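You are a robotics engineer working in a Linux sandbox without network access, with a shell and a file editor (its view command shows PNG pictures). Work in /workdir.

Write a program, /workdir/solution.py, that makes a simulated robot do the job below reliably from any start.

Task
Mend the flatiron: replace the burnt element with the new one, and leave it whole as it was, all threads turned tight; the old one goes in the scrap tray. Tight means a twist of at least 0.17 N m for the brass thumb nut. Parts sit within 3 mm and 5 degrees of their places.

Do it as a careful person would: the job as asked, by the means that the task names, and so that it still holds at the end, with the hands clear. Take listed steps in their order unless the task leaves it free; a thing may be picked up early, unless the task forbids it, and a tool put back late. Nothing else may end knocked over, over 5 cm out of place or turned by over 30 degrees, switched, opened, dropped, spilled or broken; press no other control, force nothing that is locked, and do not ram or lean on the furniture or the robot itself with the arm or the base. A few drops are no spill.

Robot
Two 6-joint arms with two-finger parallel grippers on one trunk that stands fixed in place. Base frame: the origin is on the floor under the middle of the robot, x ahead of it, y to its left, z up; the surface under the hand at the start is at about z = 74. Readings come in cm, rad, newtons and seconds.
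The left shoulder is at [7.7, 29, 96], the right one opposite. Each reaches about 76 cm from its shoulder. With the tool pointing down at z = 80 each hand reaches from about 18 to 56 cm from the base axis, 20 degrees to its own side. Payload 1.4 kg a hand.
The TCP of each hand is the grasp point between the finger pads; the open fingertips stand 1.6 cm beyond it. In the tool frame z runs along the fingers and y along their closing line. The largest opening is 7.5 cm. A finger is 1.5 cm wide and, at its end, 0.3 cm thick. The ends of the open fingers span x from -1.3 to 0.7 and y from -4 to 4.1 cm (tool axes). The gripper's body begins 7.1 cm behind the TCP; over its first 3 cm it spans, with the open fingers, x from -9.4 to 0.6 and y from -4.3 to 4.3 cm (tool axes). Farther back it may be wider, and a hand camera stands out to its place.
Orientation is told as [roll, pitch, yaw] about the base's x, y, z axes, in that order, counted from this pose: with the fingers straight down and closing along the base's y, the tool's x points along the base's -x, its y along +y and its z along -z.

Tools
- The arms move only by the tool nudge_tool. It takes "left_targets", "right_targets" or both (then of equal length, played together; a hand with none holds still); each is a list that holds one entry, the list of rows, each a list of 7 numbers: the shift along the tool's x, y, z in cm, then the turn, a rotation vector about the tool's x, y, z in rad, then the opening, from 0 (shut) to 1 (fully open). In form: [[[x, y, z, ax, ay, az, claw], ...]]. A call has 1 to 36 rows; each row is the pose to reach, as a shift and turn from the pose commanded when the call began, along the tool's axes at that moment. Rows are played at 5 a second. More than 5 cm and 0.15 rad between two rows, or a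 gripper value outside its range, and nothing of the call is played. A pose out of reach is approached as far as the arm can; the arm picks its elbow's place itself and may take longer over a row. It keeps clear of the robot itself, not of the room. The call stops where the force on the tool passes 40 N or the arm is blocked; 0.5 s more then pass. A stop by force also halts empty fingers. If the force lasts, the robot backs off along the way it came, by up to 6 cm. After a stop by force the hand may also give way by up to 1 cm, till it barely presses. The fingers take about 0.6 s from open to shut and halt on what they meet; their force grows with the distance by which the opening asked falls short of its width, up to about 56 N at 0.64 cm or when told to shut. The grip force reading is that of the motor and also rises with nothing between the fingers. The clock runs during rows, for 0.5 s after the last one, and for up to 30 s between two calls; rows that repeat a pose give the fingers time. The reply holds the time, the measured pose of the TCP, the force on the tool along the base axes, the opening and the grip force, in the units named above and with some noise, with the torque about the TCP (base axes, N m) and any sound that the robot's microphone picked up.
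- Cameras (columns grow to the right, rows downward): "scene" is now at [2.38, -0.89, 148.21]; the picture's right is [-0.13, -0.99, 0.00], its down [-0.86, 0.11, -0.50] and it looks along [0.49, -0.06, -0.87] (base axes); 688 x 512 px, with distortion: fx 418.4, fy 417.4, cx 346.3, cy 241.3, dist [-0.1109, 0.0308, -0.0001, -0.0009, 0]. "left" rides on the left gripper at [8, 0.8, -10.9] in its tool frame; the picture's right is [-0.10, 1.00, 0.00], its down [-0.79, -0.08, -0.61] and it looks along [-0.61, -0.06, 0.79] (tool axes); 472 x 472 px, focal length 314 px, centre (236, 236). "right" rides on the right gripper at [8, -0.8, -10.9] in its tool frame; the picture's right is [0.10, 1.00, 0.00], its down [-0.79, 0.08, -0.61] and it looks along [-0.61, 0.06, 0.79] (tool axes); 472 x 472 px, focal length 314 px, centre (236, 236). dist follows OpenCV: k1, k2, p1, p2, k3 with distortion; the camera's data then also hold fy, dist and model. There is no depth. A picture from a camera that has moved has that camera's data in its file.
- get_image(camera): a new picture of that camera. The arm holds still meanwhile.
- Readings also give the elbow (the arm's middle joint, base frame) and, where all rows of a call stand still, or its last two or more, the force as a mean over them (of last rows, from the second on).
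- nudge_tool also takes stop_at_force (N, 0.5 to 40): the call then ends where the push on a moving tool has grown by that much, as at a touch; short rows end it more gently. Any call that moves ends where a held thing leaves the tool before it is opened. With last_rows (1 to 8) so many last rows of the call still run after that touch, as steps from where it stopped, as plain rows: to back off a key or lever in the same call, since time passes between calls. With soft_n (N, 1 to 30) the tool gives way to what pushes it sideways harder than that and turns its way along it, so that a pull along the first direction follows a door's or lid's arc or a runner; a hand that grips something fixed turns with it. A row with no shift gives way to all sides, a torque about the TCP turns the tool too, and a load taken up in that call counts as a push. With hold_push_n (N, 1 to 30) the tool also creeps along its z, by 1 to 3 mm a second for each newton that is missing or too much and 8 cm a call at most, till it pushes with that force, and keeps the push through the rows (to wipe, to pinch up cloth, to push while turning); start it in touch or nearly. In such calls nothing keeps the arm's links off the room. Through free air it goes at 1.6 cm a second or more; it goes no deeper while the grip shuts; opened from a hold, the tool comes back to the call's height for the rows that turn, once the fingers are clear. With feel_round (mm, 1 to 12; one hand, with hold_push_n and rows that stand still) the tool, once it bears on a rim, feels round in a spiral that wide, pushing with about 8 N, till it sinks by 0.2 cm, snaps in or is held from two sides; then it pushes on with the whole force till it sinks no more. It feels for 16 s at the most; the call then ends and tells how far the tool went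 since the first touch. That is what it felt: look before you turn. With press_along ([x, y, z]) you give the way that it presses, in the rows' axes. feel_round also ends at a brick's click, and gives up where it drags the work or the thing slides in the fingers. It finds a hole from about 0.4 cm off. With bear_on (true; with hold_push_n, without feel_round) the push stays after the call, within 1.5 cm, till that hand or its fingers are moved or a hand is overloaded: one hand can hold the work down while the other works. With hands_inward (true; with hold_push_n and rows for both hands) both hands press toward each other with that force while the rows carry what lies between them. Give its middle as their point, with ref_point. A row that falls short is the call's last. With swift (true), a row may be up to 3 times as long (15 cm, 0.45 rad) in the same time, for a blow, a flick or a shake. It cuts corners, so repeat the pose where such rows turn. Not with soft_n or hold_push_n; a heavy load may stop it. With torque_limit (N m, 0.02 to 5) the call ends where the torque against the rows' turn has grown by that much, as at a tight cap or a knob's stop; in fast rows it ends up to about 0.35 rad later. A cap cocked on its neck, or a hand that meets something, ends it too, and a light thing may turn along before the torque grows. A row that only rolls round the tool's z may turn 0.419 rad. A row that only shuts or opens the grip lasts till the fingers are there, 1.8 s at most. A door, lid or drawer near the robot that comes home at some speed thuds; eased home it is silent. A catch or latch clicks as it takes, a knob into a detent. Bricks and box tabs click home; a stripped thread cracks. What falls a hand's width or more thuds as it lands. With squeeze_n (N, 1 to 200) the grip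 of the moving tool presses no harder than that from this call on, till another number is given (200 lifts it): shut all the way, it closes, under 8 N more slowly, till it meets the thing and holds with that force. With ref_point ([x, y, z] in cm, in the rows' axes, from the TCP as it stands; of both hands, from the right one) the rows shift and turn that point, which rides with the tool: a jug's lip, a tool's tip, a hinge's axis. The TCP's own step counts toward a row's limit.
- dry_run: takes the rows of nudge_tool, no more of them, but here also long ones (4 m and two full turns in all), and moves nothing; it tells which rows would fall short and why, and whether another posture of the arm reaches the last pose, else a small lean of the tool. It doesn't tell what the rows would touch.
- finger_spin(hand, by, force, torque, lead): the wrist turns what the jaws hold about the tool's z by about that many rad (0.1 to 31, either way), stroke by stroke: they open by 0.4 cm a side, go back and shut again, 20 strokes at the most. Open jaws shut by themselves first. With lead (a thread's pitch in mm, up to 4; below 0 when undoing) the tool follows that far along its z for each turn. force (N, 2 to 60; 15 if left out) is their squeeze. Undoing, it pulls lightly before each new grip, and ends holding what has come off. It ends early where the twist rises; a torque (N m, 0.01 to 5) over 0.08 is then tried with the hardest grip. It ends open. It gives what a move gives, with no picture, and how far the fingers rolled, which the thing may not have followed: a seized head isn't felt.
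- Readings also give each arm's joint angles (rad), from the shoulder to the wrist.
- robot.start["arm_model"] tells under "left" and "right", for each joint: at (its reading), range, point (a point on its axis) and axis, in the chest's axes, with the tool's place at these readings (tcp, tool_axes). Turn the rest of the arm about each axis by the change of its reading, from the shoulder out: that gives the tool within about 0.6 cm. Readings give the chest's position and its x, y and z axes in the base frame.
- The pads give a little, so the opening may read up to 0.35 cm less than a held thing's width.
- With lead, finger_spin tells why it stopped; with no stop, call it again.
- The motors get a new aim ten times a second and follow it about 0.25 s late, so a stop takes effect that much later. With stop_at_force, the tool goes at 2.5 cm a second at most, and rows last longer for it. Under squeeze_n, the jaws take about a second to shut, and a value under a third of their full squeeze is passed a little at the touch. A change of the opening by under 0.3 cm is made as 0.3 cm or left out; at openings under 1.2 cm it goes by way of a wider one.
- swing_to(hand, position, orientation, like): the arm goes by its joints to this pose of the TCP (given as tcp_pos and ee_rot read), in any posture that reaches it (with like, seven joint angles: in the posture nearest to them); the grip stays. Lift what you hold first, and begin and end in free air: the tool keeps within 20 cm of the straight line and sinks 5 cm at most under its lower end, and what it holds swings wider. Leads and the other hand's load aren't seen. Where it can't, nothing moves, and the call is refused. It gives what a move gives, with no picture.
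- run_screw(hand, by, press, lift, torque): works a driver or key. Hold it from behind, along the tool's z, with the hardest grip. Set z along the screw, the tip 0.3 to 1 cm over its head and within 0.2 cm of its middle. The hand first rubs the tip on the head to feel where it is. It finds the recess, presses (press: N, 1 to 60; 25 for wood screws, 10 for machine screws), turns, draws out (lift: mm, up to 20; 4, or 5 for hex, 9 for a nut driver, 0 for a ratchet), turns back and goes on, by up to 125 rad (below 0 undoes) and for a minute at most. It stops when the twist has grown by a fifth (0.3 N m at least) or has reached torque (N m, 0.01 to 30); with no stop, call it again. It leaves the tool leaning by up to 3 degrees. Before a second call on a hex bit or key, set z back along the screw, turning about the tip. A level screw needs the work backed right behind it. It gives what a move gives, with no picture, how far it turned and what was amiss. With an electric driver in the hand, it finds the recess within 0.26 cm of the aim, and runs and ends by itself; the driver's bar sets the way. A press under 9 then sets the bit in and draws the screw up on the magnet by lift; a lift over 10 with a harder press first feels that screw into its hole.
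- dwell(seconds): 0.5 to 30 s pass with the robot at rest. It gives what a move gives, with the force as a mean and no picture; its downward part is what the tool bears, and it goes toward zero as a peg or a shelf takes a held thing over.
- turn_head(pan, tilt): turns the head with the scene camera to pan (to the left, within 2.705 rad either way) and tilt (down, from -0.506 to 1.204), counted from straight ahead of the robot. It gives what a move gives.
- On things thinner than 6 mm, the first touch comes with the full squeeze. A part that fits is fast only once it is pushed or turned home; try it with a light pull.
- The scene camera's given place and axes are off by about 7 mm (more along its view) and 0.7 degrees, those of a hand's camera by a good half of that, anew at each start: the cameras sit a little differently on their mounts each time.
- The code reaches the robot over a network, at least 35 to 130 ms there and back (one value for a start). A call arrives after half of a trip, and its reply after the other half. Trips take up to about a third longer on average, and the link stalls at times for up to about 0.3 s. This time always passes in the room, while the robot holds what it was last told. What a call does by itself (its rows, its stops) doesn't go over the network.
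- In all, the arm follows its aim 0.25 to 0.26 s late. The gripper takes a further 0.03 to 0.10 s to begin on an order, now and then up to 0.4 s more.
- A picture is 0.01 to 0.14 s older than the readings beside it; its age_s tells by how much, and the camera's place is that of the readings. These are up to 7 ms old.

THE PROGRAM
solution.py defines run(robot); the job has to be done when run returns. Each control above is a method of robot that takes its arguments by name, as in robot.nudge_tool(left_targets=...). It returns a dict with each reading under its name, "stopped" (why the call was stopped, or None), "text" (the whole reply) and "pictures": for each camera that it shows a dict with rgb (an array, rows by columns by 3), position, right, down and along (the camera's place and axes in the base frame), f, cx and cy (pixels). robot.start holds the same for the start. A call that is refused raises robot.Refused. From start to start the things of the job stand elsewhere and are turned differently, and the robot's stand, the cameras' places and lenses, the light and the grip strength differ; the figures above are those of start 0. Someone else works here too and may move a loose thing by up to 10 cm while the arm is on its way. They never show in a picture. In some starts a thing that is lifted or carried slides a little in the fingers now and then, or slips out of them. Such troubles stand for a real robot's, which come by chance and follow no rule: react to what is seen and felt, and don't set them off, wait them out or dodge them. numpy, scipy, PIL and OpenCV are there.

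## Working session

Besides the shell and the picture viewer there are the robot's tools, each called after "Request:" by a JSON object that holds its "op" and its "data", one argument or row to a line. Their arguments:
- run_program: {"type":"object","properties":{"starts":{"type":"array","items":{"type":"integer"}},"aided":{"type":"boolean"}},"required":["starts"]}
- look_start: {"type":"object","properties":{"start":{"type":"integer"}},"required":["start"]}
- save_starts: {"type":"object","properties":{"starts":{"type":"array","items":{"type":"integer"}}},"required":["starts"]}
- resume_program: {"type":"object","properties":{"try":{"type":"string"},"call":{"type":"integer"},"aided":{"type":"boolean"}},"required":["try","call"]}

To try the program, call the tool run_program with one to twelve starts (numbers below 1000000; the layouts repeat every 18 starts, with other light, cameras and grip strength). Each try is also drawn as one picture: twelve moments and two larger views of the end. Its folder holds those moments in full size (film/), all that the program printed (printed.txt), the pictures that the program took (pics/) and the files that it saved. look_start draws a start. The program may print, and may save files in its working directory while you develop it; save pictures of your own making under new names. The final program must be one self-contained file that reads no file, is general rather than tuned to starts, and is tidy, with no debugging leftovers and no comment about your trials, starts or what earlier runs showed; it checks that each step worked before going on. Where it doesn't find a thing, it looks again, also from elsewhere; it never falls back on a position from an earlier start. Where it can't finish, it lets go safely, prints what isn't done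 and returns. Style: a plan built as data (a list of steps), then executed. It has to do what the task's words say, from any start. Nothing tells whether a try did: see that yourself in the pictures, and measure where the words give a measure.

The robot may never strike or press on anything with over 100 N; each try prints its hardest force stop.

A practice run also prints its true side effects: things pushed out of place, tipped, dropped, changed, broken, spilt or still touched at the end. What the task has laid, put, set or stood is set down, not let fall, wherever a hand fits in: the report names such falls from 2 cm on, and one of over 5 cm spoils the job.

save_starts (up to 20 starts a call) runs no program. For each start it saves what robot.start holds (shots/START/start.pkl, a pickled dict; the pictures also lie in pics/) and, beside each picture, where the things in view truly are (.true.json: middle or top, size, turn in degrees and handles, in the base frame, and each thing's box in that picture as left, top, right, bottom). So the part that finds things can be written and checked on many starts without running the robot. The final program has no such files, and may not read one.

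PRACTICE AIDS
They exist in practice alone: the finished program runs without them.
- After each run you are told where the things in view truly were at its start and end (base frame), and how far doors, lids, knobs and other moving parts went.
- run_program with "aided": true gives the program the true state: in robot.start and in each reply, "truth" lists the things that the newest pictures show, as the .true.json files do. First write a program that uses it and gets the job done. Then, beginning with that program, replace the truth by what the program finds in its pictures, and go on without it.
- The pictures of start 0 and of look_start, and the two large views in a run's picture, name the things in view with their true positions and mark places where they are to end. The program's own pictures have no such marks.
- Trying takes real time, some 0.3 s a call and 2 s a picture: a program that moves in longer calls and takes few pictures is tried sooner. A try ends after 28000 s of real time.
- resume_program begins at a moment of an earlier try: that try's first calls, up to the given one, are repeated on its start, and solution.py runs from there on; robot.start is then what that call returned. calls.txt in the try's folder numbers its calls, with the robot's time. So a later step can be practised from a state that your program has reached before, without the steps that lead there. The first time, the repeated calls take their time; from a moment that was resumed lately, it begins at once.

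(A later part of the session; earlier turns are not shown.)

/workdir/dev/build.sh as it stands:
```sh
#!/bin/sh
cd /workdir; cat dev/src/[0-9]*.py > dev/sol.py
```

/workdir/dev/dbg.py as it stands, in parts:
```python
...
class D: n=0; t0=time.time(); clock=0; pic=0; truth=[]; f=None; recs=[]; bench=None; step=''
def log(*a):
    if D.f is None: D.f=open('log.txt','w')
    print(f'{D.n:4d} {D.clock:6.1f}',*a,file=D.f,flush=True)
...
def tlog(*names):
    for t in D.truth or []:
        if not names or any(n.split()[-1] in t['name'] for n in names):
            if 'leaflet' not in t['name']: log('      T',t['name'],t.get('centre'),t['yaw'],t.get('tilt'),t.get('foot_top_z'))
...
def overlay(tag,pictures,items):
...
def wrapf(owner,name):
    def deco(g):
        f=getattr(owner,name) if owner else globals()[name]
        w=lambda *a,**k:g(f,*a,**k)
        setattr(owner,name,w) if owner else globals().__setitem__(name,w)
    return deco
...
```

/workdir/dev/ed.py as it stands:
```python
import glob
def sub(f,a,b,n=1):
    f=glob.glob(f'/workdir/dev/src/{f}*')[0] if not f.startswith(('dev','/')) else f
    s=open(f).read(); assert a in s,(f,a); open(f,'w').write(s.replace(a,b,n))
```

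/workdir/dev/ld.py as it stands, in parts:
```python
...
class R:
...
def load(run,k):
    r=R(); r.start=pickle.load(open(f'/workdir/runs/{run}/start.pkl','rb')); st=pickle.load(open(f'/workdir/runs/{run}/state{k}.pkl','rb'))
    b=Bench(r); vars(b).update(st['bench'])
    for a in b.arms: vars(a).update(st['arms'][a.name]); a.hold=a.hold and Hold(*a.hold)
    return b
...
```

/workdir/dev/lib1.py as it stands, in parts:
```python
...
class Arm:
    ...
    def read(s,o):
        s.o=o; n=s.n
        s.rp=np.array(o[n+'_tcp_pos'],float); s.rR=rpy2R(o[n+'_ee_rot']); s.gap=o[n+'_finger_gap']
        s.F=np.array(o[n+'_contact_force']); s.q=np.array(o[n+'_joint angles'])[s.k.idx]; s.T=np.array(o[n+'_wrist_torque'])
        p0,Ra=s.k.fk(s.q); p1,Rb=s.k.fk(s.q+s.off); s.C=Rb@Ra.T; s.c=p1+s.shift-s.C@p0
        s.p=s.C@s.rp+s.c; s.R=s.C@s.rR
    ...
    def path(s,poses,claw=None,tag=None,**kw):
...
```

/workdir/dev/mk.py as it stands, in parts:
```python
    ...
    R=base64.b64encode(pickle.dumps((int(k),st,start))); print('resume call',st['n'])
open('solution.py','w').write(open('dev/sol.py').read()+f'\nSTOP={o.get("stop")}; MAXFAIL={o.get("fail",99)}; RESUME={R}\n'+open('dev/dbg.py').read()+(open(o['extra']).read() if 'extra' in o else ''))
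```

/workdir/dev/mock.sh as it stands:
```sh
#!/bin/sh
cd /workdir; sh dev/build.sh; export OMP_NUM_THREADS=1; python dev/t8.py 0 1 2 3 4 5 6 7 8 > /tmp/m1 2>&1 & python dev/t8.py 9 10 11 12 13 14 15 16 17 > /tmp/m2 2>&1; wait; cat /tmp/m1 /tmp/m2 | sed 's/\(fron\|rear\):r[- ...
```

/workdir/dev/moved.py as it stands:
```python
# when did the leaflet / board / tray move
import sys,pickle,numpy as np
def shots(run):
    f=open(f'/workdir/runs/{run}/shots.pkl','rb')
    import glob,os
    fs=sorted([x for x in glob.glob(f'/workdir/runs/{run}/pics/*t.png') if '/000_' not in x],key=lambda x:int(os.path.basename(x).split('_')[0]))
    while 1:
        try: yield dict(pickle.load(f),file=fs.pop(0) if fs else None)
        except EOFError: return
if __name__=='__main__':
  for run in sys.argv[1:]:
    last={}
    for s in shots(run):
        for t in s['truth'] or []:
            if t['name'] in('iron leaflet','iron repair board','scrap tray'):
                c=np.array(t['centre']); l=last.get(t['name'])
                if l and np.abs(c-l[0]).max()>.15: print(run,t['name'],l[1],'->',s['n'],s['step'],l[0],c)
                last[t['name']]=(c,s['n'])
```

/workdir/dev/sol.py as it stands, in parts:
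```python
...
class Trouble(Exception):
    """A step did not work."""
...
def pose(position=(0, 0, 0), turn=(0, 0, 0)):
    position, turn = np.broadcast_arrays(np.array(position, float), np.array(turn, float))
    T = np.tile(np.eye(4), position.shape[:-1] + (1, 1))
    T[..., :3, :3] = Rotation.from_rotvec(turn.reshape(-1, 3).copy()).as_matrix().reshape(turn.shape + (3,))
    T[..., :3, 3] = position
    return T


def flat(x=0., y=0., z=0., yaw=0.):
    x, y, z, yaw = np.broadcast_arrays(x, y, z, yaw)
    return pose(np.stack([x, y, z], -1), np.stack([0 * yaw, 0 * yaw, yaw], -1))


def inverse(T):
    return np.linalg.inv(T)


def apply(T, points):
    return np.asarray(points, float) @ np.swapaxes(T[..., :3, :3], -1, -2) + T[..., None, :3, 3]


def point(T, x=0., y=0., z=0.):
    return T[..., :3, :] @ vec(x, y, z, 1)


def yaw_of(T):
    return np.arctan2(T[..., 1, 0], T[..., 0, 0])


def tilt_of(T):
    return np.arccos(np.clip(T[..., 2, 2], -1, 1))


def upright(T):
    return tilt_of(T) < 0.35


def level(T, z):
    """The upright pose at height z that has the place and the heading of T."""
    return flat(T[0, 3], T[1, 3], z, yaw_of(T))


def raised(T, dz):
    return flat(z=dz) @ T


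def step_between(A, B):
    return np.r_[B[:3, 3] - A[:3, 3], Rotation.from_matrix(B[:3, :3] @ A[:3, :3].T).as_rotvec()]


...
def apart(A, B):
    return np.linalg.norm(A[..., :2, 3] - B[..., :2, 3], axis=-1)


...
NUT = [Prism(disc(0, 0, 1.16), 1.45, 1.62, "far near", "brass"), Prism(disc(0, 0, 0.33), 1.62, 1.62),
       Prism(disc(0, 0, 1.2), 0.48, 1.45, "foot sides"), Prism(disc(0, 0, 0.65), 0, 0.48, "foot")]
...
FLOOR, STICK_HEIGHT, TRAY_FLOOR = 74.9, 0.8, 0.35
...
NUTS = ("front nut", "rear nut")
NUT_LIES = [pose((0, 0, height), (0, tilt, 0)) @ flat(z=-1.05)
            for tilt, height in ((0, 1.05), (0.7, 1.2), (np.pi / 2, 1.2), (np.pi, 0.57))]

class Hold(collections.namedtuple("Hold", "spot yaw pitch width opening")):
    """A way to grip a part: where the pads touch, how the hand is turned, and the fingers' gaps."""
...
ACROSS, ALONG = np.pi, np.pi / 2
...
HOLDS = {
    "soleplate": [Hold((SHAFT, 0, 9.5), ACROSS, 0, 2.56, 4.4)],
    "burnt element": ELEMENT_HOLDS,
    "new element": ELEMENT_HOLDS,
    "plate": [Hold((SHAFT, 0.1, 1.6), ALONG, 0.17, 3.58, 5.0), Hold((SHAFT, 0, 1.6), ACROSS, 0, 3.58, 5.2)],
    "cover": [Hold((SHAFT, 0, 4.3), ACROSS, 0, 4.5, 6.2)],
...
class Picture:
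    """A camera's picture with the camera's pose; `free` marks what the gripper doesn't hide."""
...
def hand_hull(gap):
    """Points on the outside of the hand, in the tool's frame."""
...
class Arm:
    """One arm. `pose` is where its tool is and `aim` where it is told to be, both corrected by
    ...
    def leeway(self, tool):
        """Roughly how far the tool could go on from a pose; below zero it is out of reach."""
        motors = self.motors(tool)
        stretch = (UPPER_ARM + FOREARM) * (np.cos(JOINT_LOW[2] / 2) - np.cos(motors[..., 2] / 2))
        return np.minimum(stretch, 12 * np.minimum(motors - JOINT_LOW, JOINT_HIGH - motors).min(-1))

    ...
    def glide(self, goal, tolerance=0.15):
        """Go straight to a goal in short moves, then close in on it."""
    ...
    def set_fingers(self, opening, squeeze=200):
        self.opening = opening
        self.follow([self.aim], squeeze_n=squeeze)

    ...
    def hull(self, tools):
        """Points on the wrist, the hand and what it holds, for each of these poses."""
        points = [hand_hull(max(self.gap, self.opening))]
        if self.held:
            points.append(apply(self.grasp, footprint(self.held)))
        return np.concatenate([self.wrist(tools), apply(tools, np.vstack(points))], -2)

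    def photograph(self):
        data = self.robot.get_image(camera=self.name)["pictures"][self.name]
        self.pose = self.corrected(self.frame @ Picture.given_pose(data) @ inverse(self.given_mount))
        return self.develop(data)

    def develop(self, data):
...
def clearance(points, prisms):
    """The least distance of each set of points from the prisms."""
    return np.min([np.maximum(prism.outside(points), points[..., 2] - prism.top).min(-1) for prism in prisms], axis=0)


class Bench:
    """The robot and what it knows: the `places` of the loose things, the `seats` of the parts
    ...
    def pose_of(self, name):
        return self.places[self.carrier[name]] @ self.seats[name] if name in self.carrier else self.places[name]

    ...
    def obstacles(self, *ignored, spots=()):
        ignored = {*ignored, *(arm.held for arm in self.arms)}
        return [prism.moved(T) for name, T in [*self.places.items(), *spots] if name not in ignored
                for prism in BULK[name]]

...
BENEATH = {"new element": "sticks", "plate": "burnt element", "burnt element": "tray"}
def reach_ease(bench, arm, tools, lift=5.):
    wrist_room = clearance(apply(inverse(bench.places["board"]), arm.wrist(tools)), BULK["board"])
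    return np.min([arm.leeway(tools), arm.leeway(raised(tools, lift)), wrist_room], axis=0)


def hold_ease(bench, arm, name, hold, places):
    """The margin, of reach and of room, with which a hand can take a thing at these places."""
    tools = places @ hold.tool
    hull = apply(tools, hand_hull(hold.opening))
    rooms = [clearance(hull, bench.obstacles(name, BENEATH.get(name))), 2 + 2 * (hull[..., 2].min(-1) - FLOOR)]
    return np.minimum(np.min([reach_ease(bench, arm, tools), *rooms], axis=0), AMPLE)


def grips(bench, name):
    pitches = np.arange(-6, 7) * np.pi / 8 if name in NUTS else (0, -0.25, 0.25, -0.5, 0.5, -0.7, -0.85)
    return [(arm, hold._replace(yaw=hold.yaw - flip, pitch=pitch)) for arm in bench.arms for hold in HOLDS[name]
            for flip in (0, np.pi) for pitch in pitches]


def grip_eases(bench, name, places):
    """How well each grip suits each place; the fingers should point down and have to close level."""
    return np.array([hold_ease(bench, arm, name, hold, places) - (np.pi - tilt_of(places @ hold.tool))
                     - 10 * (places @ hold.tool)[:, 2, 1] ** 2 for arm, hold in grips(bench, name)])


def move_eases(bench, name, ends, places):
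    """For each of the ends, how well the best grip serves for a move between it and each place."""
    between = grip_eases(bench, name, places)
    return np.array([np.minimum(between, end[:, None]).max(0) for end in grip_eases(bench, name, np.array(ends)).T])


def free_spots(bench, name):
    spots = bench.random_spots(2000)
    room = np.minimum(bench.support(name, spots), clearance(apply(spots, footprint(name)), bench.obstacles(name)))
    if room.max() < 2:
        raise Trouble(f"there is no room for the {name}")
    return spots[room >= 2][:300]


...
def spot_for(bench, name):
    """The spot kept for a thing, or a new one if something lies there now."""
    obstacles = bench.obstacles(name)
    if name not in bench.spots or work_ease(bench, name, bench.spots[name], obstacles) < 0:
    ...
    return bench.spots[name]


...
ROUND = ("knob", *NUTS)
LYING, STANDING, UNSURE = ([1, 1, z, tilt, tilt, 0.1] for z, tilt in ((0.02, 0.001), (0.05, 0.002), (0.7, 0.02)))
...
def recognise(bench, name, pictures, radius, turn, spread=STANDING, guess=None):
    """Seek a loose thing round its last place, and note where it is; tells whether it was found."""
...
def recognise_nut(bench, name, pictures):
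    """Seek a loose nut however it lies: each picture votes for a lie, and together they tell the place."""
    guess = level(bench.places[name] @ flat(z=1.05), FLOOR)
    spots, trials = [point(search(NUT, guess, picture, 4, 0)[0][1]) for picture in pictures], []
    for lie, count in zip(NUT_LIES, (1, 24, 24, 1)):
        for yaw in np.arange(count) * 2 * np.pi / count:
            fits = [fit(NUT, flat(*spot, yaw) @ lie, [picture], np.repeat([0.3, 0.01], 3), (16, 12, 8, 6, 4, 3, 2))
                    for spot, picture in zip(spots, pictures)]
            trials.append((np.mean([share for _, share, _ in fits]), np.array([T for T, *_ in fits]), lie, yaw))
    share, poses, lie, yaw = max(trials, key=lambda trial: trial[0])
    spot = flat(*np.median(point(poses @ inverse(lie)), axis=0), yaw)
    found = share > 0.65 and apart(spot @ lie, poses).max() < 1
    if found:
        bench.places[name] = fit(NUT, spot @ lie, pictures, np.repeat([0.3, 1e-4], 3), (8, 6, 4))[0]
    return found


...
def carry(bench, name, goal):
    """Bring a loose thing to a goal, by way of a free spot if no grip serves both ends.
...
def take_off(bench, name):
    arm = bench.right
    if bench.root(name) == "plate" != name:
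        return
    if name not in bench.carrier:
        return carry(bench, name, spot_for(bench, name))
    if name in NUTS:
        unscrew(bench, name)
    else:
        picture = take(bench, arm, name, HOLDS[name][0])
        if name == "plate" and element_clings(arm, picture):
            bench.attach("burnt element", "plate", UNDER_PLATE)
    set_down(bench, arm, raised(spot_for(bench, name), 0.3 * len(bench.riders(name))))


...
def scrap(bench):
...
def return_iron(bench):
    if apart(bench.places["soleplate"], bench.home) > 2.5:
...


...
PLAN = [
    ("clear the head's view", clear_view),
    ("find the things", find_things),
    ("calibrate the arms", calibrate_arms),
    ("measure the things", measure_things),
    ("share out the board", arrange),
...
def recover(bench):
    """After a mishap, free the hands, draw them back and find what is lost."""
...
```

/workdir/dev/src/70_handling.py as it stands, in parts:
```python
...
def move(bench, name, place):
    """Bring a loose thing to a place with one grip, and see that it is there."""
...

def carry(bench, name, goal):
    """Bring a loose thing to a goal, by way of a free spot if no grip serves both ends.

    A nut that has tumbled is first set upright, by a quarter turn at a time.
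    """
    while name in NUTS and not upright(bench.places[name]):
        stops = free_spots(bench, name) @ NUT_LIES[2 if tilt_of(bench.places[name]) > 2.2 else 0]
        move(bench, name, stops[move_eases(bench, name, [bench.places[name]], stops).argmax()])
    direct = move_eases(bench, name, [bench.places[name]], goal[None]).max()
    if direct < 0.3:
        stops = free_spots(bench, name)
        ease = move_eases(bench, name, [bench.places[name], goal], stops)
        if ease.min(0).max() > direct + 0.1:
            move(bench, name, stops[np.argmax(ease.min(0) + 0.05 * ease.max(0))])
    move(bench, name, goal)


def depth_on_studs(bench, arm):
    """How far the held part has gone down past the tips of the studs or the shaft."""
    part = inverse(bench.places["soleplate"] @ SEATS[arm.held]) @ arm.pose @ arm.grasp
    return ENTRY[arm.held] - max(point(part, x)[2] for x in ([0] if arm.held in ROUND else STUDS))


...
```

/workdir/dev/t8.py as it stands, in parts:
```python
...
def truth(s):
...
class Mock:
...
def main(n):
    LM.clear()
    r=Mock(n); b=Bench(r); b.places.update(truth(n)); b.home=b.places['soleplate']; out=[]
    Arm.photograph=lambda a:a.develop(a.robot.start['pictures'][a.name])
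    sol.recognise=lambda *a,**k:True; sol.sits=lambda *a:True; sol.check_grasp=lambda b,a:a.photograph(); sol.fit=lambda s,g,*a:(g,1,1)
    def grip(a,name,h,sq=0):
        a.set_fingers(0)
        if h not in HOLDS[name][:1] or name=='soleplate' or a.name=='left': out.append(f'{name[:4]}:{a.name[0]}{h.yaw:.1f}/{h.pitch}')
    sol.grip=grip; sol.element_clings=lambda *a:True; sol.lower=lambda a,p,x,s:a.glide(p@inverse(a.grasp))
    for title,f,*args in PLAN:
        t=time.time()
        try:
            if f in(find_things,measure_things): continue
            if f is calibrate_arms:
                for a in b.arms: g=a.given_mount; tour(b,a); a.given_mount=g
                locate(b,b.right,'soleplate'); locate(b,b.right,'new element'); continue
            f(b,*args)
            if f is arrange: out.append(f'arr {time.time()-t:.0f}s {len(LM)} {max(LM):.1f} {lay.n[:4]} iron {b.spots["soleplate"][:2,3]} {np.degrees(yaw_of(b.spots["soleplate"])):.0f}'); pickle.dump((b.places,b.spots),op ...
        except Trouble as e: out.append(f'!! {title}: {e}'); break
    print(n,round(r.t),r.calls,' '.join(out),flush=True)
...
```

View /workdir/view/m.png

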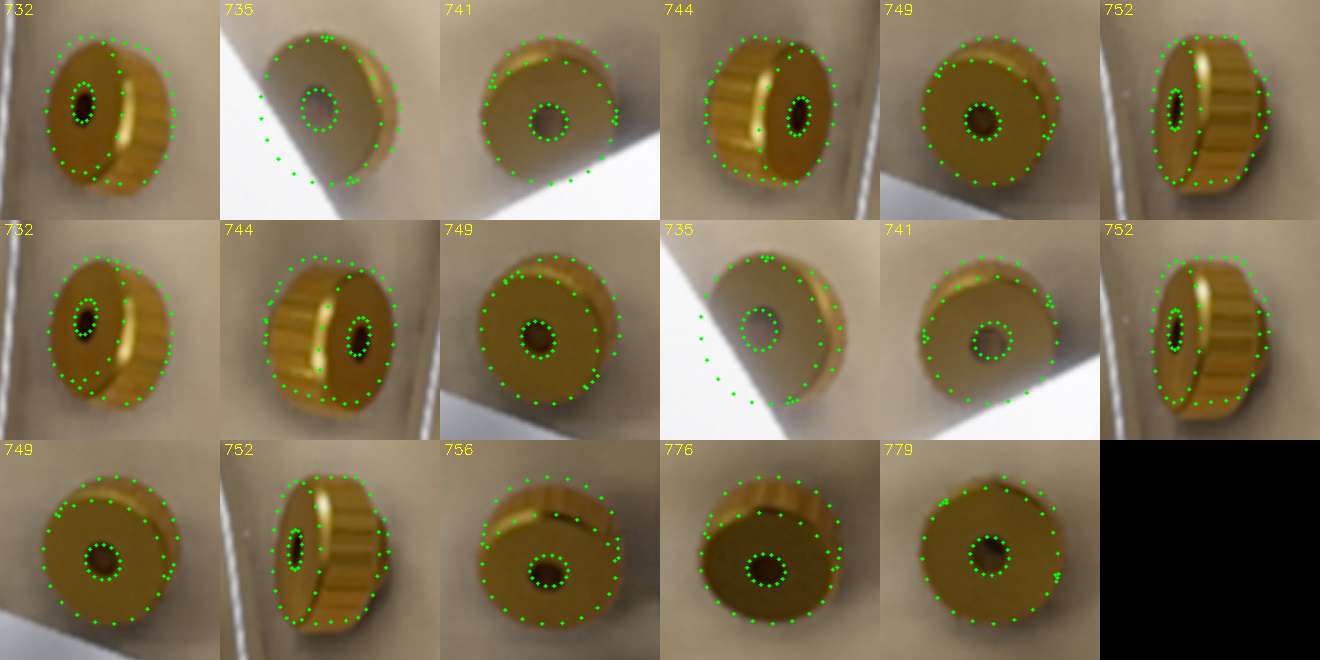

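```bash
cd /workdir; python - <<'E'
import sys; sys.path.insert(0,'dev')
from ed import sub
sub('60','for yaw in np.arange(count) * 2 * np.pi / count:','for yaw in yaw_of(guess) + np.arange(count) * 2 * np.pi / count:')
sub('dev/t8.py','sol.recognise=lambda','sol.recognise_nut=sol.recognise=lambda')
E
sh dev/build.sh; cat > dev/t26.py <<'E'
# mock from a real state: scrap, and righting nuts
import os; os.chdir('/workdir')
from ld import *
import t8,time
def mock(run,k):
    b=load(run,k); r=t8.Mock(0); r.start=b.robot.start; b.robot=r
    for a in b.arms:
        a.robot=r; T=inverse(a.frame)@a.command; r.T[a.name]=T
        r.o[a.name+'_tcp_pos']=T[:3,3]; r.o[a.name+'_ee_rot']=Rotation.from_matrix(T[:3,:3]@np.diag([-1,1,-1])).as_euler('xyz')
    return b
Arm.photograph=lambda a:a.develop(a.robot.start['pictures'][a.name])
sol.recognise_nut=sol.recognise=lambda *a,**k:True; sol.check_grasp=lambda b,a:a.photograph()
out=[]
def grip(a,name,h,sq=0):
    a.set_fingers(0); out.append(f'{a.name[0]}{h.yaw:.1f}/{h.pitch:.2f}/z{h.spot[2]} e{hold_ease(b,a,name,h,b.places[name]):.1f}')
def low(a,p,x,s): a.glide(p@inverse(a.grasp)); out.append(f'>e{hold_ease(b,a,a.held,a.hold,p):.1f};')
sol.grip=grip; sol.lower=low
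for run in sys.argv[2:]:
  for job in sys.argv[1]:
    out.clear(); t=time.time()
    try:
        if job=='s': b=mock(run,21); scrap(b); return_iron(b)
        else:
            b=mock(run,19); n='front nut'; b.places[n]=level(b.places[n],FLOOR)@flat(yaw=np.random.uniform(0,6.3))@NUT_LIES[int(job)]; carry(b,n,b.spots[n])
    except Trouble as e: out.append(f'!! {e}')
    print(run,job,f'{time.time()-t:.0f}s',' '.join(out),flush=True)
E
cd dev; python t26.py s 020_start50 020_start46 020_start41 020_start51 019_start17 019_start7 020_start44 & python t26.py 123 020_start48 020_start50; wait; cat > t27.py <<'E'
import os; os.chdir('/workdir')
from ld import *
import t8
for n in range(18):
    r=R(); r.start=pickle.load(open(f'shots/{n}/start.pkl','rb')); b=Bench(r); tr=t8.truth(n)
    f=glob.glob(f'runs/0[12]*_start{n}/pics/*5_scene.png')+[x for k in (36,) for x in glob.glob(f'runs/020_start{n+k}/pics/*_scene.png') if '000_' not in x]
for run in sorted(os.listdir('runs')):
    if run[:3] not in('019','020'): continue
    f=sorted(x for x in glob.glob(f'runs/{run}/pics/*_scene.png') if '/000_' not in x)[0]
    b=load(run,2); d=dict(b.robot.start['pictures']['scene'],rgb=cv2.imread(f)[...,::-1]); old=b.places['tray']
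    recs=[]; f0=sol.fit; s0=sol.search
    def ff(*a,**kw): o=f0(*a,**kw); recs.append(o[1]); return o
    def sf(*a,**kw): o=s0(*a,**kw); recs.append(o[0][0]); return o
    sol.fit=ff; sol.search=sf; ok=recognise(b,'tray',[Picture(d)],45,np.pi/2,LYING,b.places['board']); sol.fit=f0; sol.search=s0
    print(run[-7:],ok,step_between(old,b.places['tray'])[[0,1,5]],np.array(recs)[[0,-1]],end=' | ')
E
python t27.py
```

```text
020_start50 s 2s r3.1/0.00/z1.25 e2.5 >e2.5; r0.0/-0.85/z1.25 e2.4 >e0.6; r3.1/-0.50/z9.5 e2.5 >e2.5;
020_start46 s 1s r0.0/-0.25/z1.25 e2.5 >e2.5; r3.1/0.00/z9.5 e2.5 >e2.5;
020_start41 s 1s l1.6/-0.85/z1.25 e2.5 >e2.5; r3.1/-0.25/z9.5 e2.5 >e2.5;
020_start48 1 5s r3.1/0.39/z0.65 e2.3 >e2.2; r1.6/0.00/z1.15 e2.3 >e2.5;
020_start51 s 1s l1.6/-0.25/z1.25 e2.5 >e2.5; r3.1/-0.70/z9.5 e2.5 >e2.5;
019_start17 s 2s r3.1/0.00/z1.25 e2.5 >e2.5; l1.6/-0.50/z1.25 e2.5 >e2.5; r3.1/-0.25/z9.5 e2.5 >e2.5;
020_start48 2 3s !! no hand can move the front nut
019_start7 s 2s r0.0/0.00/z1.25 e2.5 >e2.5; l1.6/-0.50/z1.25 e2.5 >e2.5; r3.1/-0.25/z9.5 e2.5 >e2.5;
020_start44 s 1s l0.0/0.00/z1.25 e2.5 >e2.5; r3.1/-0.50/z9.5 e2.5 >e2.5;
020_start48 3 3s !! no hand can move the front nut
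020_start50 1 3s !! no hand can move the front nut
020_start50 2 3s !! no hand can move the front nut
020_start50 3 3s !! no hand can move the front nut
_start0 True [-0.  0.  0.] [0.9 0.9] | _start1 True [ 0.5  0.1 -0. ] [0.9 1. ] | start14 True [-0.1 -0.6 -0. ] [0.9 0.9] | start17 True [-0.1  0.  -0. ] [0.9 1. ] | _start2 True [-1.3  0.1 -0. ] [0.9 1. ] | _start3 True [ 0.6  0.  -0. ] [0.9 1. ] | _start4 True [ 0.4  0.1 -0. ] [0.9 1. ] | _start7 True [ 0.6  0.1 -0. ] [0.9 1. ] | _start8 True [-0.1  0.   0. ] [0.9 1. ] | _start9 True [ 0.6  0.6 -0. ] [0.9 1. ] | start41 True [-0.   0.1  0. ] [0.9 1. ] | start42 True [ 0.7  0.1 -0. ] [0.9 1. ] | start44 True [0.3 0.2 0. ] [0.9 1. ] | start46 True [ 0.8 -0.2 -0. ] [0.9 1. ] | start47 True [-1.3 -0.  -0. ] [0.9 1. ] | start48 True [ 0.4  0.2 -0. ] [0.9 0.9] | start49 True [ 0.8  0.  -0. ] [0.9 1. ] | start50 True [-0.1 -0.1 -0. ] [0.9 1. ] | start51 True [-0.   0.1 -0. ] [0.9 0.9] | start52 True [-0. -0.  0.] [0.9 1. ] | 
```

```bash
cd /workdir; python - <<'E'
import sys; sys.path.insert(0,'dev')
from ed import sub
sub('25','''NUT_HOLDS = [Hold((0, 0, z), yaw, 0, 2.4, 3.8) for z, yaw in ((1.15, ALONG), (1.15, ACROSS), (0.65, ACROSS))]''',
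'''NUT_HOLDS = [Hold((0, 0, z), yaw, pitch, 2.4, 3.8)
             for z, yaw, pitch in ((1.15, ALONG, 0), (1.15, ACROSS, 0), (0.65, ACROSS, np.pi))]''')
sub('50','''    hull = apply(tools, hand_hull(hold.opening))
    rooms = [clearance(hull, bench.obstacles(name, BENEATH.get(name))), 2 + 2 * (hull[..., 2].min(-1) - FLOOR)]
''','''    hull = hand_hull(hold.opening)
    rooms = [clearance(apply(tools, hull), bench.obstacles(name, BENEATH.get(name))),
             apply(tools, hull[hull[:, 2] < -4.5])[..., 2].min(-1) - FLOOR]
''')
sub('50','''    pitches = np.arange(-6, 7) * np.pi / 8 if name in NUTS else (0, -0.25, 0.25, -0.5, 0.5, -0.7, -0.85)
    return [(arm, hold._replace(yaw=hold.yaw - flip, pitch=pitch)) for arm in bench.arms for hold in HOLDS[name]
            for flip in (0, np.pi) for pitch in pitches]
''','''    return [(arm, hold._replace(yaw=hold.yaw - flip, pitch=hold.pitch + lean)) for arm in bench.arms
            for hold in HOLDS[name] for flip in (0, np.pi) for lean in 0.12 * np.arange(-8, 8)]
''')
sub('70','''    ease = grip_eases(bench, name, np.array([bench.places[name], place])).min(1)
    if ease.max() < -1:
        raise Trouble(f"no hand can move the {name}")
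    arm, hold = grips(bench, name)[np.argmax(ease + bench.random.normal(0, 0.08, len(ease)))]
''','''    ends = np.array([bench.places[name], place])
    ease = grip_eases(bench, name, ends).min(1)
    arm, hold = grips(bench, name)[np.argmax(ease + bench.random.normal(0, 0.05, len(ease)))]
    if hold_ease(bench, arm, name, hold, ends).min() < -0.5:
        raise Trouble(f"no hand can move the {name}")
''')
E
sh dev/build.sh; cd dev; python t26.py s 020_start50 020_start46 020_start41 020_start51 019_start17 019_start7 020_start44 & python t26.py 123 020_start48 020_start50; wait; cat > t28.py <<'E'
from ld import *
b=load('020_start50',19); n='front nut'; P=b.places[n]; print(point(P),point(b.places['soleplate']))
for lie in (1,2):
 for yaw in np.arange(0,6.2,.8):
    T=level(P,FLOOR)@flat(yaw=yaw)@NUT_LIES[lie]; e=grip_eases(b,n,T[None])[:,0]; G=grips(b,n)
    e=np.where([abs(h.pitch)<1 for a,h in G],e,-9); arm,hold=G[e.argmax()]; tool=T@hold.tool; hull=hand_hull(3.8)
    st=free_spots(b,n); 
    print(lie,round(yaw,1),e.max().round(1),arm.name,round(hold.yaw,1),round(hold.pitch,2),np.array([arm.leeway(tool),arm.leeway(raised(tool,5)),reach_ease(b,arm,tool),clearance(apply(tool,hull),b.obstacles(n)),apply(tool, hull[hull[:, 2] < -4.5])[..., 2].min(-1) - FLOOR]),move_eases(b,n,[T],st[:100]).max().round(1))
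E
python t28.py
```

```text
020_start50 s 3s r3.1/-0.02/z1.25 e2.5 >e2.5; r0.0/-0.86/z1.25 e0.1 >e0.4; r3.1/-0.24/z9.5 e2.5 >e2.5;
020_start48 1 5s r3.1/0.24/z1.15 e2.5 >e2.5; r1.6/-0.12/z1.15 e2.5 >e2.5;
020_start46 s 2s r0.0/-0.14/z1.25 e2.5 >e2.5; r3.1/0.00/z9.5 e2.5 >e2.5;
020_start48 2 4s !! no hand can move the front nut
020_start41 s 3s r3.1/-0.50/z1.25 e2.5 >e2.5; l1.6/-0.48/z1.25 e2.5 >e2.5; r3.1/-0.12/z9.5 e2.5 >e2.5;
020_start51 s 2s l1.6/-0.36/z1.25 e2.5 >e2.5; r3.1/-0.36/z9.5 e2.5 >e2.5;
020_start48 3 3s !! no hand can move the front nut
019_start17 s 4s r3.1/-0.14/z1.25 e2.5 >e2.5; l1.6/-0.48/z1.25 e2.5 >e2.5; r3.1/-0.24/z9.5 e2.5 >e2.5;
020_start50 1 3s !! no hand can move the front nut
019_start7 s 3s r3.1/-0.02/z1.25 e2.5 >e2.5; l1.6/-0.36/z1.25 e2.5 >e2.5; r3.1/-0.24/z9.5 e2.5 >e2.4;
020_start50 2 3s !! no hand can move the front nut
020_start44 s 2s l1.6/0.00/z1.25 e2.5 >e2.5; r3.1/-0.48/z9.5 e2.5 >e2.5;
020_start50 3 7s r0.0/3.86/z0.65 e-0.2 >e0.1; !! no hand can move the front nut
[ 22.39 -28.2   74.89] [ 28.01 -18.17  75.27]
1 0.0 -1.8 right 3.1 0.84 [ 6.21  6.88  6.21 -1.67  7.33] -1.8
1 0.8 -1.1 right 3.1 0.84 [ 5.11  5.83  5.11 -0.93  7.33] -1.5
1 1.6 2.0 right 0.0 -0.6 [3.43 4.28 3.43 2.1  7.33] 1.9
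1 2.4 0.4 right 0.0 -0.24 [7.57 5.41 1.24 0.84 4.09] 0.4
1 3.2 -1.9 right 0.0 -0.36 [ 8.33  6.04  6.04 -1.57  5.5 ] -1.9
1 4.0 -1.1 right 0.0 -0.96 [ 1.96  3.07  1.96 -0.86  6.87] -1.3
1 4.8 1.6 right 3.1 0.84 [3.79 4.58 3.79 1.79 7.33] 0.8
1 5.6 -1.8 right 3.1 0.84 [ 5.77  6.45  5.77 -1.66  7.33] -1.8
2 0.0 -7.6 left 0.0 -0.72 [-2.28 -2.28 -2.28 -6.72 -0.72] -7.6
2 0.8 -3.1 right 3.1 0.84 [ 0.05  1.07  0.05 -2.32  1.82] -3.1
2 1.6 0.7 right 0.0 -0.96 [6.94 7.   6.94 1.34 2.2 ] -0.8
2 2.4 0.2 right 0.0 -0.96 [5.8  3.94 0.77 1.13 2.2 ] -1.2
2 3.2 -3.0 left 3.1 0.84 [-2.28 -2.28 -2.28 -0.05  1.82] -3.0
2 4.0 -3.4 right 0.0 -0.96 [ 7.03  5.02  5.02 -2.77  2.2 ] -3.4
2 4.8 -0.7 right 3.1 0.84 [0.4  0.45 0.4  0.02 1.82] -1.3
2 5.6 -7.4 right 3.1 0.84 [-2.23 -0.87 -2.23 -6.62  1.82] -7.4
```

```bash
cd /workdir; python - <<'E'
import sys; sys.path.insert(0,'dev')
from ed import sub
s=open('dev/src/70_handling.py').read(); a=s.index('def carry('); b=s.index('def depth_on_studs')
s=s[:a]+'''def carry(bench, name, goal, lie=np.eye(4)):
    """Bring a loose thing to a goal; if no grip serves both ends, it stops at a free spot in this `lie`."""
    if name in ROUND and upright(bench.places[name]):
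        alike = bench.places[name] @ flat(yaw=np.arange(24) * np.pi / 12)
        bench.places[name] = alike[move_eases(bench, name, [goal], alike).argmax()]
    direct = move_eases(bench, name, [bench.places[name]], goal[None]).max()
    if direct < 0.3:
        stops = free_spots(bench, name) @ lie
        ease = move_eases(bench, name, [bench.places[name], goal], stops)
        if ease.min(0).max() > direct + 0.1:
            move(bench, name, stops[np.argmax(ease.min(0) + 0.05 * ease.max(0))])
    move(bench, name, goal)


def lay_aside(bench, name):
    """Bring a loose part to its spot. A nut that has tumbled is first turned upright, from one lie to the next."""
    while name in NUTS and not upright(bench.places[name]):
        now = np.abs(tilt_of(NUT_LIES) - tilt_of(bench.places[name])).argmin()
        spots = free_spots(bench, name)
        ease = np.min([grip_eases(bench, name, spots @ lie) for lie in NUT_LIES[[now, now - 1]]], axis=0).max(0)
        carry(bench, name, spots[ease.argmax()] @ NUT_LIES[now - 1], NUT_LIES[now])
    carry(bench, name, spot_for(bench, name))


'''+s[b:]
open('dev/src/70_handling.py','w').write(s)
sub('70','''not upright(bench.places[name]):
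        carry(bench, name, spot_for(bench, name))''','''not upright(bench.places[name]):
        lay_aside(bench, name)''')
sub('80','return carry(bench, name, spot_for(bench, name))','return lay_aside(bench, name)')
sub('25','''NUT_LIES = [pose((0, 0, height), (0, tilt, 0)) @ flat(z=-1.05)
            for tilt, height in ((0, 1.05), (0.7, 1.2), (np.pi / 2, 1.2), (np.pi, 0.57))]''','''NUT_LIES = np.array([pose((0, 0, height), (0, tilt, 0)) @ flat(z=-1.05)
                     for tilt, height in ((0, 1.05), (0.7, 1.2), (np.pi / 2, 1.2), (np.pi, 0.57))])''')
sub('dev/t26.py','carry(b,n,b.spots[n])','lay_aside(b,n)')
sub('dev/t26.py',"b.places[n]=level(b.places[n],FLOOR)@","b.places[n]=level(b.places['soleplate']@flat(np.random.uniform(-6,4),7.2*np.sign(point(inverse(b.places['soleplate'])@b.places[n])[1])),FLOOR)@")
E
sh dev/build.sh; cd dev; python t26.py 0011123 020_start46 020_start41 & python t26.py 0011123 020_start48 020_start50; wait
```

```text
020_start46 0 3s r1.6/0.36/z1.15 e0.7 >e2.1;
020_start48 0 3s r1.6/0.48/z1.15 e1.4 >e1.5;
020_start46 0 2s r0.0/0.36/z1.15 e0.9 >e1.2;
020_start48 0 3s r1.6/0.48/z1.15 e1.4 >e1.5;
020_start48 1 9s !! no hand can move the front nut
020_start46 1 10s !! no hand can move the front nut
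020_start46 1 12s r0.0/-0.48/z1.15 e0.2 >e2.0; r-1.6/0.00/z1.15 e2.5 >e2.5;
020_start48 1 13s r0.0/-0.12/z1.15 e-0.0 >e1.3; l0.0/-0.36/z1.15 e2.5 >e2.5; l1.6/-0.72/z1.15 e1.9 >e1.8;
020_start46 1 10s r0.0/-0.36/z1.15 e0.7 >e2.5; r-1.6/0.00/z1.15 e2.5 >e2.5;
020_start48 1 13s r0.0/-0.36/z1.15 e0.8 >e2.5; l0.0/-0.36/z1.15 e2.5 >e2.5; l1.6/-0.72/z1.15 e1.9 >e1.8;
020_start46 2 9s !! no hand can move the front nut
020_start48 2 20s r3.1/2.18/z0.65 e0.4 >e-0.0; l3.1/0.84/z1.15 e1.6 >e2.5; l3.1/0.36/z1.15 e2.5 >e2.5; r1.6/-0.60/z1.15 e2.5 >e2.0;
020_start46 3 27s r0.0/3.50/z0.65 e0.2 >e0.4; l0.0/3.86/z0.65 e0.2 >e0.1; l0.0/-0.96/z1.15 e2.2 >e2.5; l0.0/-0.36/z1.15 e2.5 >e2.5; r1.6/-0.12/z1.15 e2.5 >e2.5;
020_start41 0 3s r1.6/0.36/z1.15 e1.1 >e2.5;
020_start41 0 2s r3.1/0.36/z1.15 e1.1 >e1.4;
020_start48 3 29s r3.1/3.62/z0.65 e1.4 >e2.0; l3.1/2.30/z0.65 e0.1 >e0.1; r3.1/0.84/z1.15 e1.8 >e2.5; r3.1/0.72/z1.15 e2.5 >e2.5; l0.0/-0.36/z1.15 e2.5 >e2.5; r1.6/-0.36/z1.15 e2.5 >e2.2;
020_start41 1 13s r0.0/-0.72/z1.15 e-0.5 >e-0.4; l3.1/0.36/z1.15 e2.5 >e2.5; r3.1/-0.60/z1.15 e2.5 >e2.5;
020_start50 0 6s !! no hand can move the front nut
020_start50 0 5s !! no hand can move the front nut
020_start41 1 13s r0.0/-0.24/z1.15 e0.1 >e1.0; l3.1/0.36/z1.15 e2.5 >e2.5; r3.1/-0.60/z1.15 e2.5 >e2.5;
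020_start50 1 9s !! no hand can move the front nut
020_start41 1 13s r3.1/0.84/z1.15 e-0.5 >e0.3; l0.0/-0.36/z1.15 e2.5 >e2.5; r3.1/-0.60/z1.15 e2.5 >e2.5;
020_start50 1 10s !! no hand can move the front nut
020_start41 2 9s !! no hand can move the front nut
020_start50 1 9s !! no hand can move the front nut
020_start50 2 9s !! no hand can move the front nut
020_start50 3 9s !! no hand can move the front nut
020_start41 3 26s r3.1/2.42/z0.65 e0.1 >e1.7; l0.0/3.86/z0.65 e0.6 >e0.1; l0.0/-0.96/z1.15 e2.2 >e2.5; l3.1/0.36/z1.15 e2.5 >e2.5; r3.1/-0.60/z1.15 e2.5 >e2.5;
```

```bash
cd /workdir; python - <<'E'
import sys; sys.path.insert(0,'dev')
from ed import sub
sub('70','if hold_ease(bench, arm, name, hold, ends).min() < -0.5:','if hold_ease(bench, arm, name, hold, ends).min() < -1.5:')
sub('70','''            move(bench, name, stops[np.argmax(ease.min(0) + 0.05 * ease.max(0))])''','''            move(bench, name, stops[np.argmax(ease.min(0) + 0.05 * ease.max(0) - 0.005 * apart(stops, goal))])''')
sub('70','''        carry(bench, name, spots[ease.argmax()] @ NUT_LIES[now - 1], NUT_LIES[now])''','''        spot = spots[np.argmax(ease - 0.02 * apart(spots, bench.spots[name]))]
        carry(bench, name, spot @ NUT_LIES[now - 1], NUT_LIES[now])''')
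open('dev/dbg.py','a').write('''@wrapf(None,'recognise_nut')
def _(f,b,name,pics):
    D.recs=[]; ok=f(b,name,pics); R=D.recs[:50*len(pics)]; sh=np.array([r[1] for r in R]).reshape(50,-1); ti=np.degrees([tilt_of(r[0]) for r in R[::len(pics)]]); k=sh.mean(1).argmax(); T=b.places[name] if ok else R[k*len(pics)][0]
    log('NUT',name,ok,point(T,z=.81),'tilt',ti[k].round(),sh[k],'other',sh.mean(1)[abs(ti-ti[k])>25].max().round(2),overlay('nut',pics,[(NUT,T)])); tlog(name); return ok
@wrapf(None,'element_clings')
def _(f,*a): o=f(*a); log('CLINGS',o,D.recs[-1][1]); return o
@wrapf(None,'take')
def _(f,b,a,name,hold): log('TAKE',a.name,name,round(hold.yaw,1),round(hold.pitch,2),round(float(hold_ease(b,a,name,hold,b.pose_of(name))),1)); return f(b,a,name,hold)
''')
open('dev/x_tumble.py','w').write('''
def tumble(bench):
    n='front nut'; k=1+int(abs(bench.robot.start['left_tcp_pos'][0]*100))%3; log('TUMBLE',k)
    try:
        for now in range(k):
            spots = free_spots(bench, n)
            ease = np.min([grip_eases(bench, n, spots @ lie) for lie in NUT_LIES[[now, now + 1]]], axis=0).max(0)
            carry(bench, n, spots[np.argmax(ease - 0.02 * apart(spots, bench.spots[n]))] @ NUT_LIES[now + 1], NUT_LIES[now])
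    except Trouble: recover(bench)
    log('TUMBLED'); bench.places[n]=level(bench.places[n],FLOOR)@flat(1.5,1); bench.lost=bench.right,n
def tumble_once(bench):
    if not getattr(D,'tumbled',0): D.tumbled=1; tumble(bench)
    recover(bench)
PLAN[19:22]=[PLAN[20],PLAN[21],("lay the nut over",tumble_once),PLAN[19]]
TITLES=[s[0] for s in PLAN]+["let go safely"]
''')
E
cat dev/mk.py; sh dev/build.sh; sh dev/mock.sh 2>&1 | cut -c1-200
```

```text
# python dev/mk.py [stop=K] [fail=N] [resume=run:step]  -> solution.py with dev layer
import sys,os,pickle,base64
o=dict(a.split('=') for a in sys.argv[1:]); os.system('sh /workdir/dev/build.sh'); R=None
if 'resume' in o:
    run,k=o['resume'].split(':'); st=pickle.load(open(f'runs/{run}/state{k}.pkl','rb')); start=pickle.load(open(f'runs/{o.get("base",run)}/start.pkl','rb'))
    for c in start['pictures'].values(): c['rgb']=c['rgb'].shape
    R=base64.b64encode(pickle.dumps((int(k),st,start))); print('resume call',st['n'])
open('solution.py','w').write(open('dev/sol.py').read()+f'\nSTOP={o.get("stop")}; MAXFAIL={o.get("fail",99)}; RESUME={R}\n'+open('dev/dbg.py').read()+(open(o['extra']).read() if 'extra' in o else ''))
0 894 630 arr 4s 1 2.5 [297, 762, 921, 164] iron [ 27.2 -26.5] -111 sole:r3.1/-0.12 burn:l0.0/-0.01999999999999999 sole:r3.1/-0.12
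1 912 627 arr 5s 1 2.1 [300, 852, 905, 122] iron [ 32.5 -43.9] -144 sole:r3.1/0.0 burn:l-1.6/-0.24 sole:r3.1/0.0
2 904 632 arr 5s 1 2.2 [297, 760, 926, 161] iron [ 30.1 -27.8] -124 sole:r3.1/-0.12 burn:l-1.6/-0.12 sole:r3.1/-0.12
3 900 629 arr 5s 1 2.2 [277, 864, 1051, 147] iron [ 34.5 -28.4] -95 sole:r3.1/-0.12 burn:l-1.6/-0.24 sole:r3.1/-0.12
4 905 630 arr 7s 3 2.2 [300, 829, 1046, 206] iron [ 35.3 -28.6] -110 sole:r0.0/0.12 burn:l0.0/0.1 sole:r0.0/0.12
5 931 646 arr 25s 16 1.9 [218, 915, 1090, 111] iron [ 37.  -31.6] -122 sole:r3.1/0.0 burn:r3.1/-0.38 burn:l1.6/-0.36 sole:r3.1/0.0
6 935 645 arr 5s 1 2.4 [300, 924, 971, 144] iron [ 33.4 -29.1] -107 sole:r0.0/0.0 burn:r3.1/-0.38 burn:l0.0/0.1 sole:r3.1/0.0
7 955 666 arr 24s 16 1.9 [207, 923, 1078, 158] iron [ 37.4 -27. ] -118 sole:r3.1/-0.24 new :r1.6/-0.36 burn:r3.1/-0.5 burn:l1.6/-0.36 sole:r3.1/-0.24
8 906 631 arr 6s 2 2.1 [257, 782, 1001, 230] iron [ 26.3 -33.6] -94 sole:r3.1/-0.48 burn:l0.0/0.1 sole:r3.1/-0.48
9 894 632 arr 5s 1 2.1 [293, 778, 862, 155] iron [ 26.2 -27.9] -107 sole:r3.1/0.0 burn:l3.1/-0.01999999999999999 sole:r3.1/0.0
10 894 627 arr 4s 1 2.4 [300, 684, 786, 154] iron [ 28.  -27.7] -101 sole:r0.0/0.0 burn:l0.0/0.33999999999999997 sole:r3.1/-0.12
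11 903 629 arr 5s 1 2.3 [300, 757, 823, 111] iron [ 26.2 -31.3] -98 sole:r0.0/0.0 burn:l1.6/-0.36 sole:r3.1/0.0
12 903 629 arr 5s 1 2.3 [289, 836, 1047, 135] iron [ 29.4 -28.3] -109 sole:r3.1/-0.12 burn:l0.0/-0.01999999999999999 sole:r3.1/-0.12
13 904 627 arr 8s 3 2.3 [285, 816, 934, 130] iron [ 28.4 -35.5] -132 sole:r3.1/0.0 burn:l1.6/0.0 sole:r3.1/0.0
14 955 656 arr 23s 16 1.3 [163, 578, 772, 91] iron [ 29.  -16.4] -75 sole:r3.1/-0.24 burn:l1.6/-0.24 burn:r0.0/-0.74 sole:r3.1/-0.24
15 908 631 arr 6s 2 2.3 [287, 838, 1052, 204] iron [ 31.1 -18.7] -101 sole:r3.1/-0.36 burn:l3.1/-0.01999999999999999 sole:r3.1/-0.36
16 890 627 arr 4s 1 2.5 [289, 866, 908, 153] iron [ 30.2 -29.4] -91 sole:r3.1/0.0 burn:l1.6/0.0 sole:r3.1/0.0
17 967 668 arr 23s 16 1.2 [98, 883, 1131, 112] iron [ 39.6 -24.7] -114 sole:r3.1/-0.12 new :r1.6/-0.48 burn:r0.0/-0.01999999999999999 burn:l1.6/-0.48 sole:r3.1/-0.24
```

```bash
cd /workdir; ls runs | tail -3; cp -r dev/src dev/src_021; python dev/mk.py fail=12 extra=dev/x_tumble.py; python -c "import solution; print([s[0] for s in solution.PLAN][18:])"; python -m pyflakes dev/sol.py 2>&1 | head
```

```text
020_start50
020_start51
020_start52
['put on the handle', 'tighten the rear nut', 'scrap the burnt element', 'lay the nut over', 'tighten the front nut', 'put the iron back', 'inspect the iron', 'draw the hands back']
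python3.13: No module named pyflakes
```

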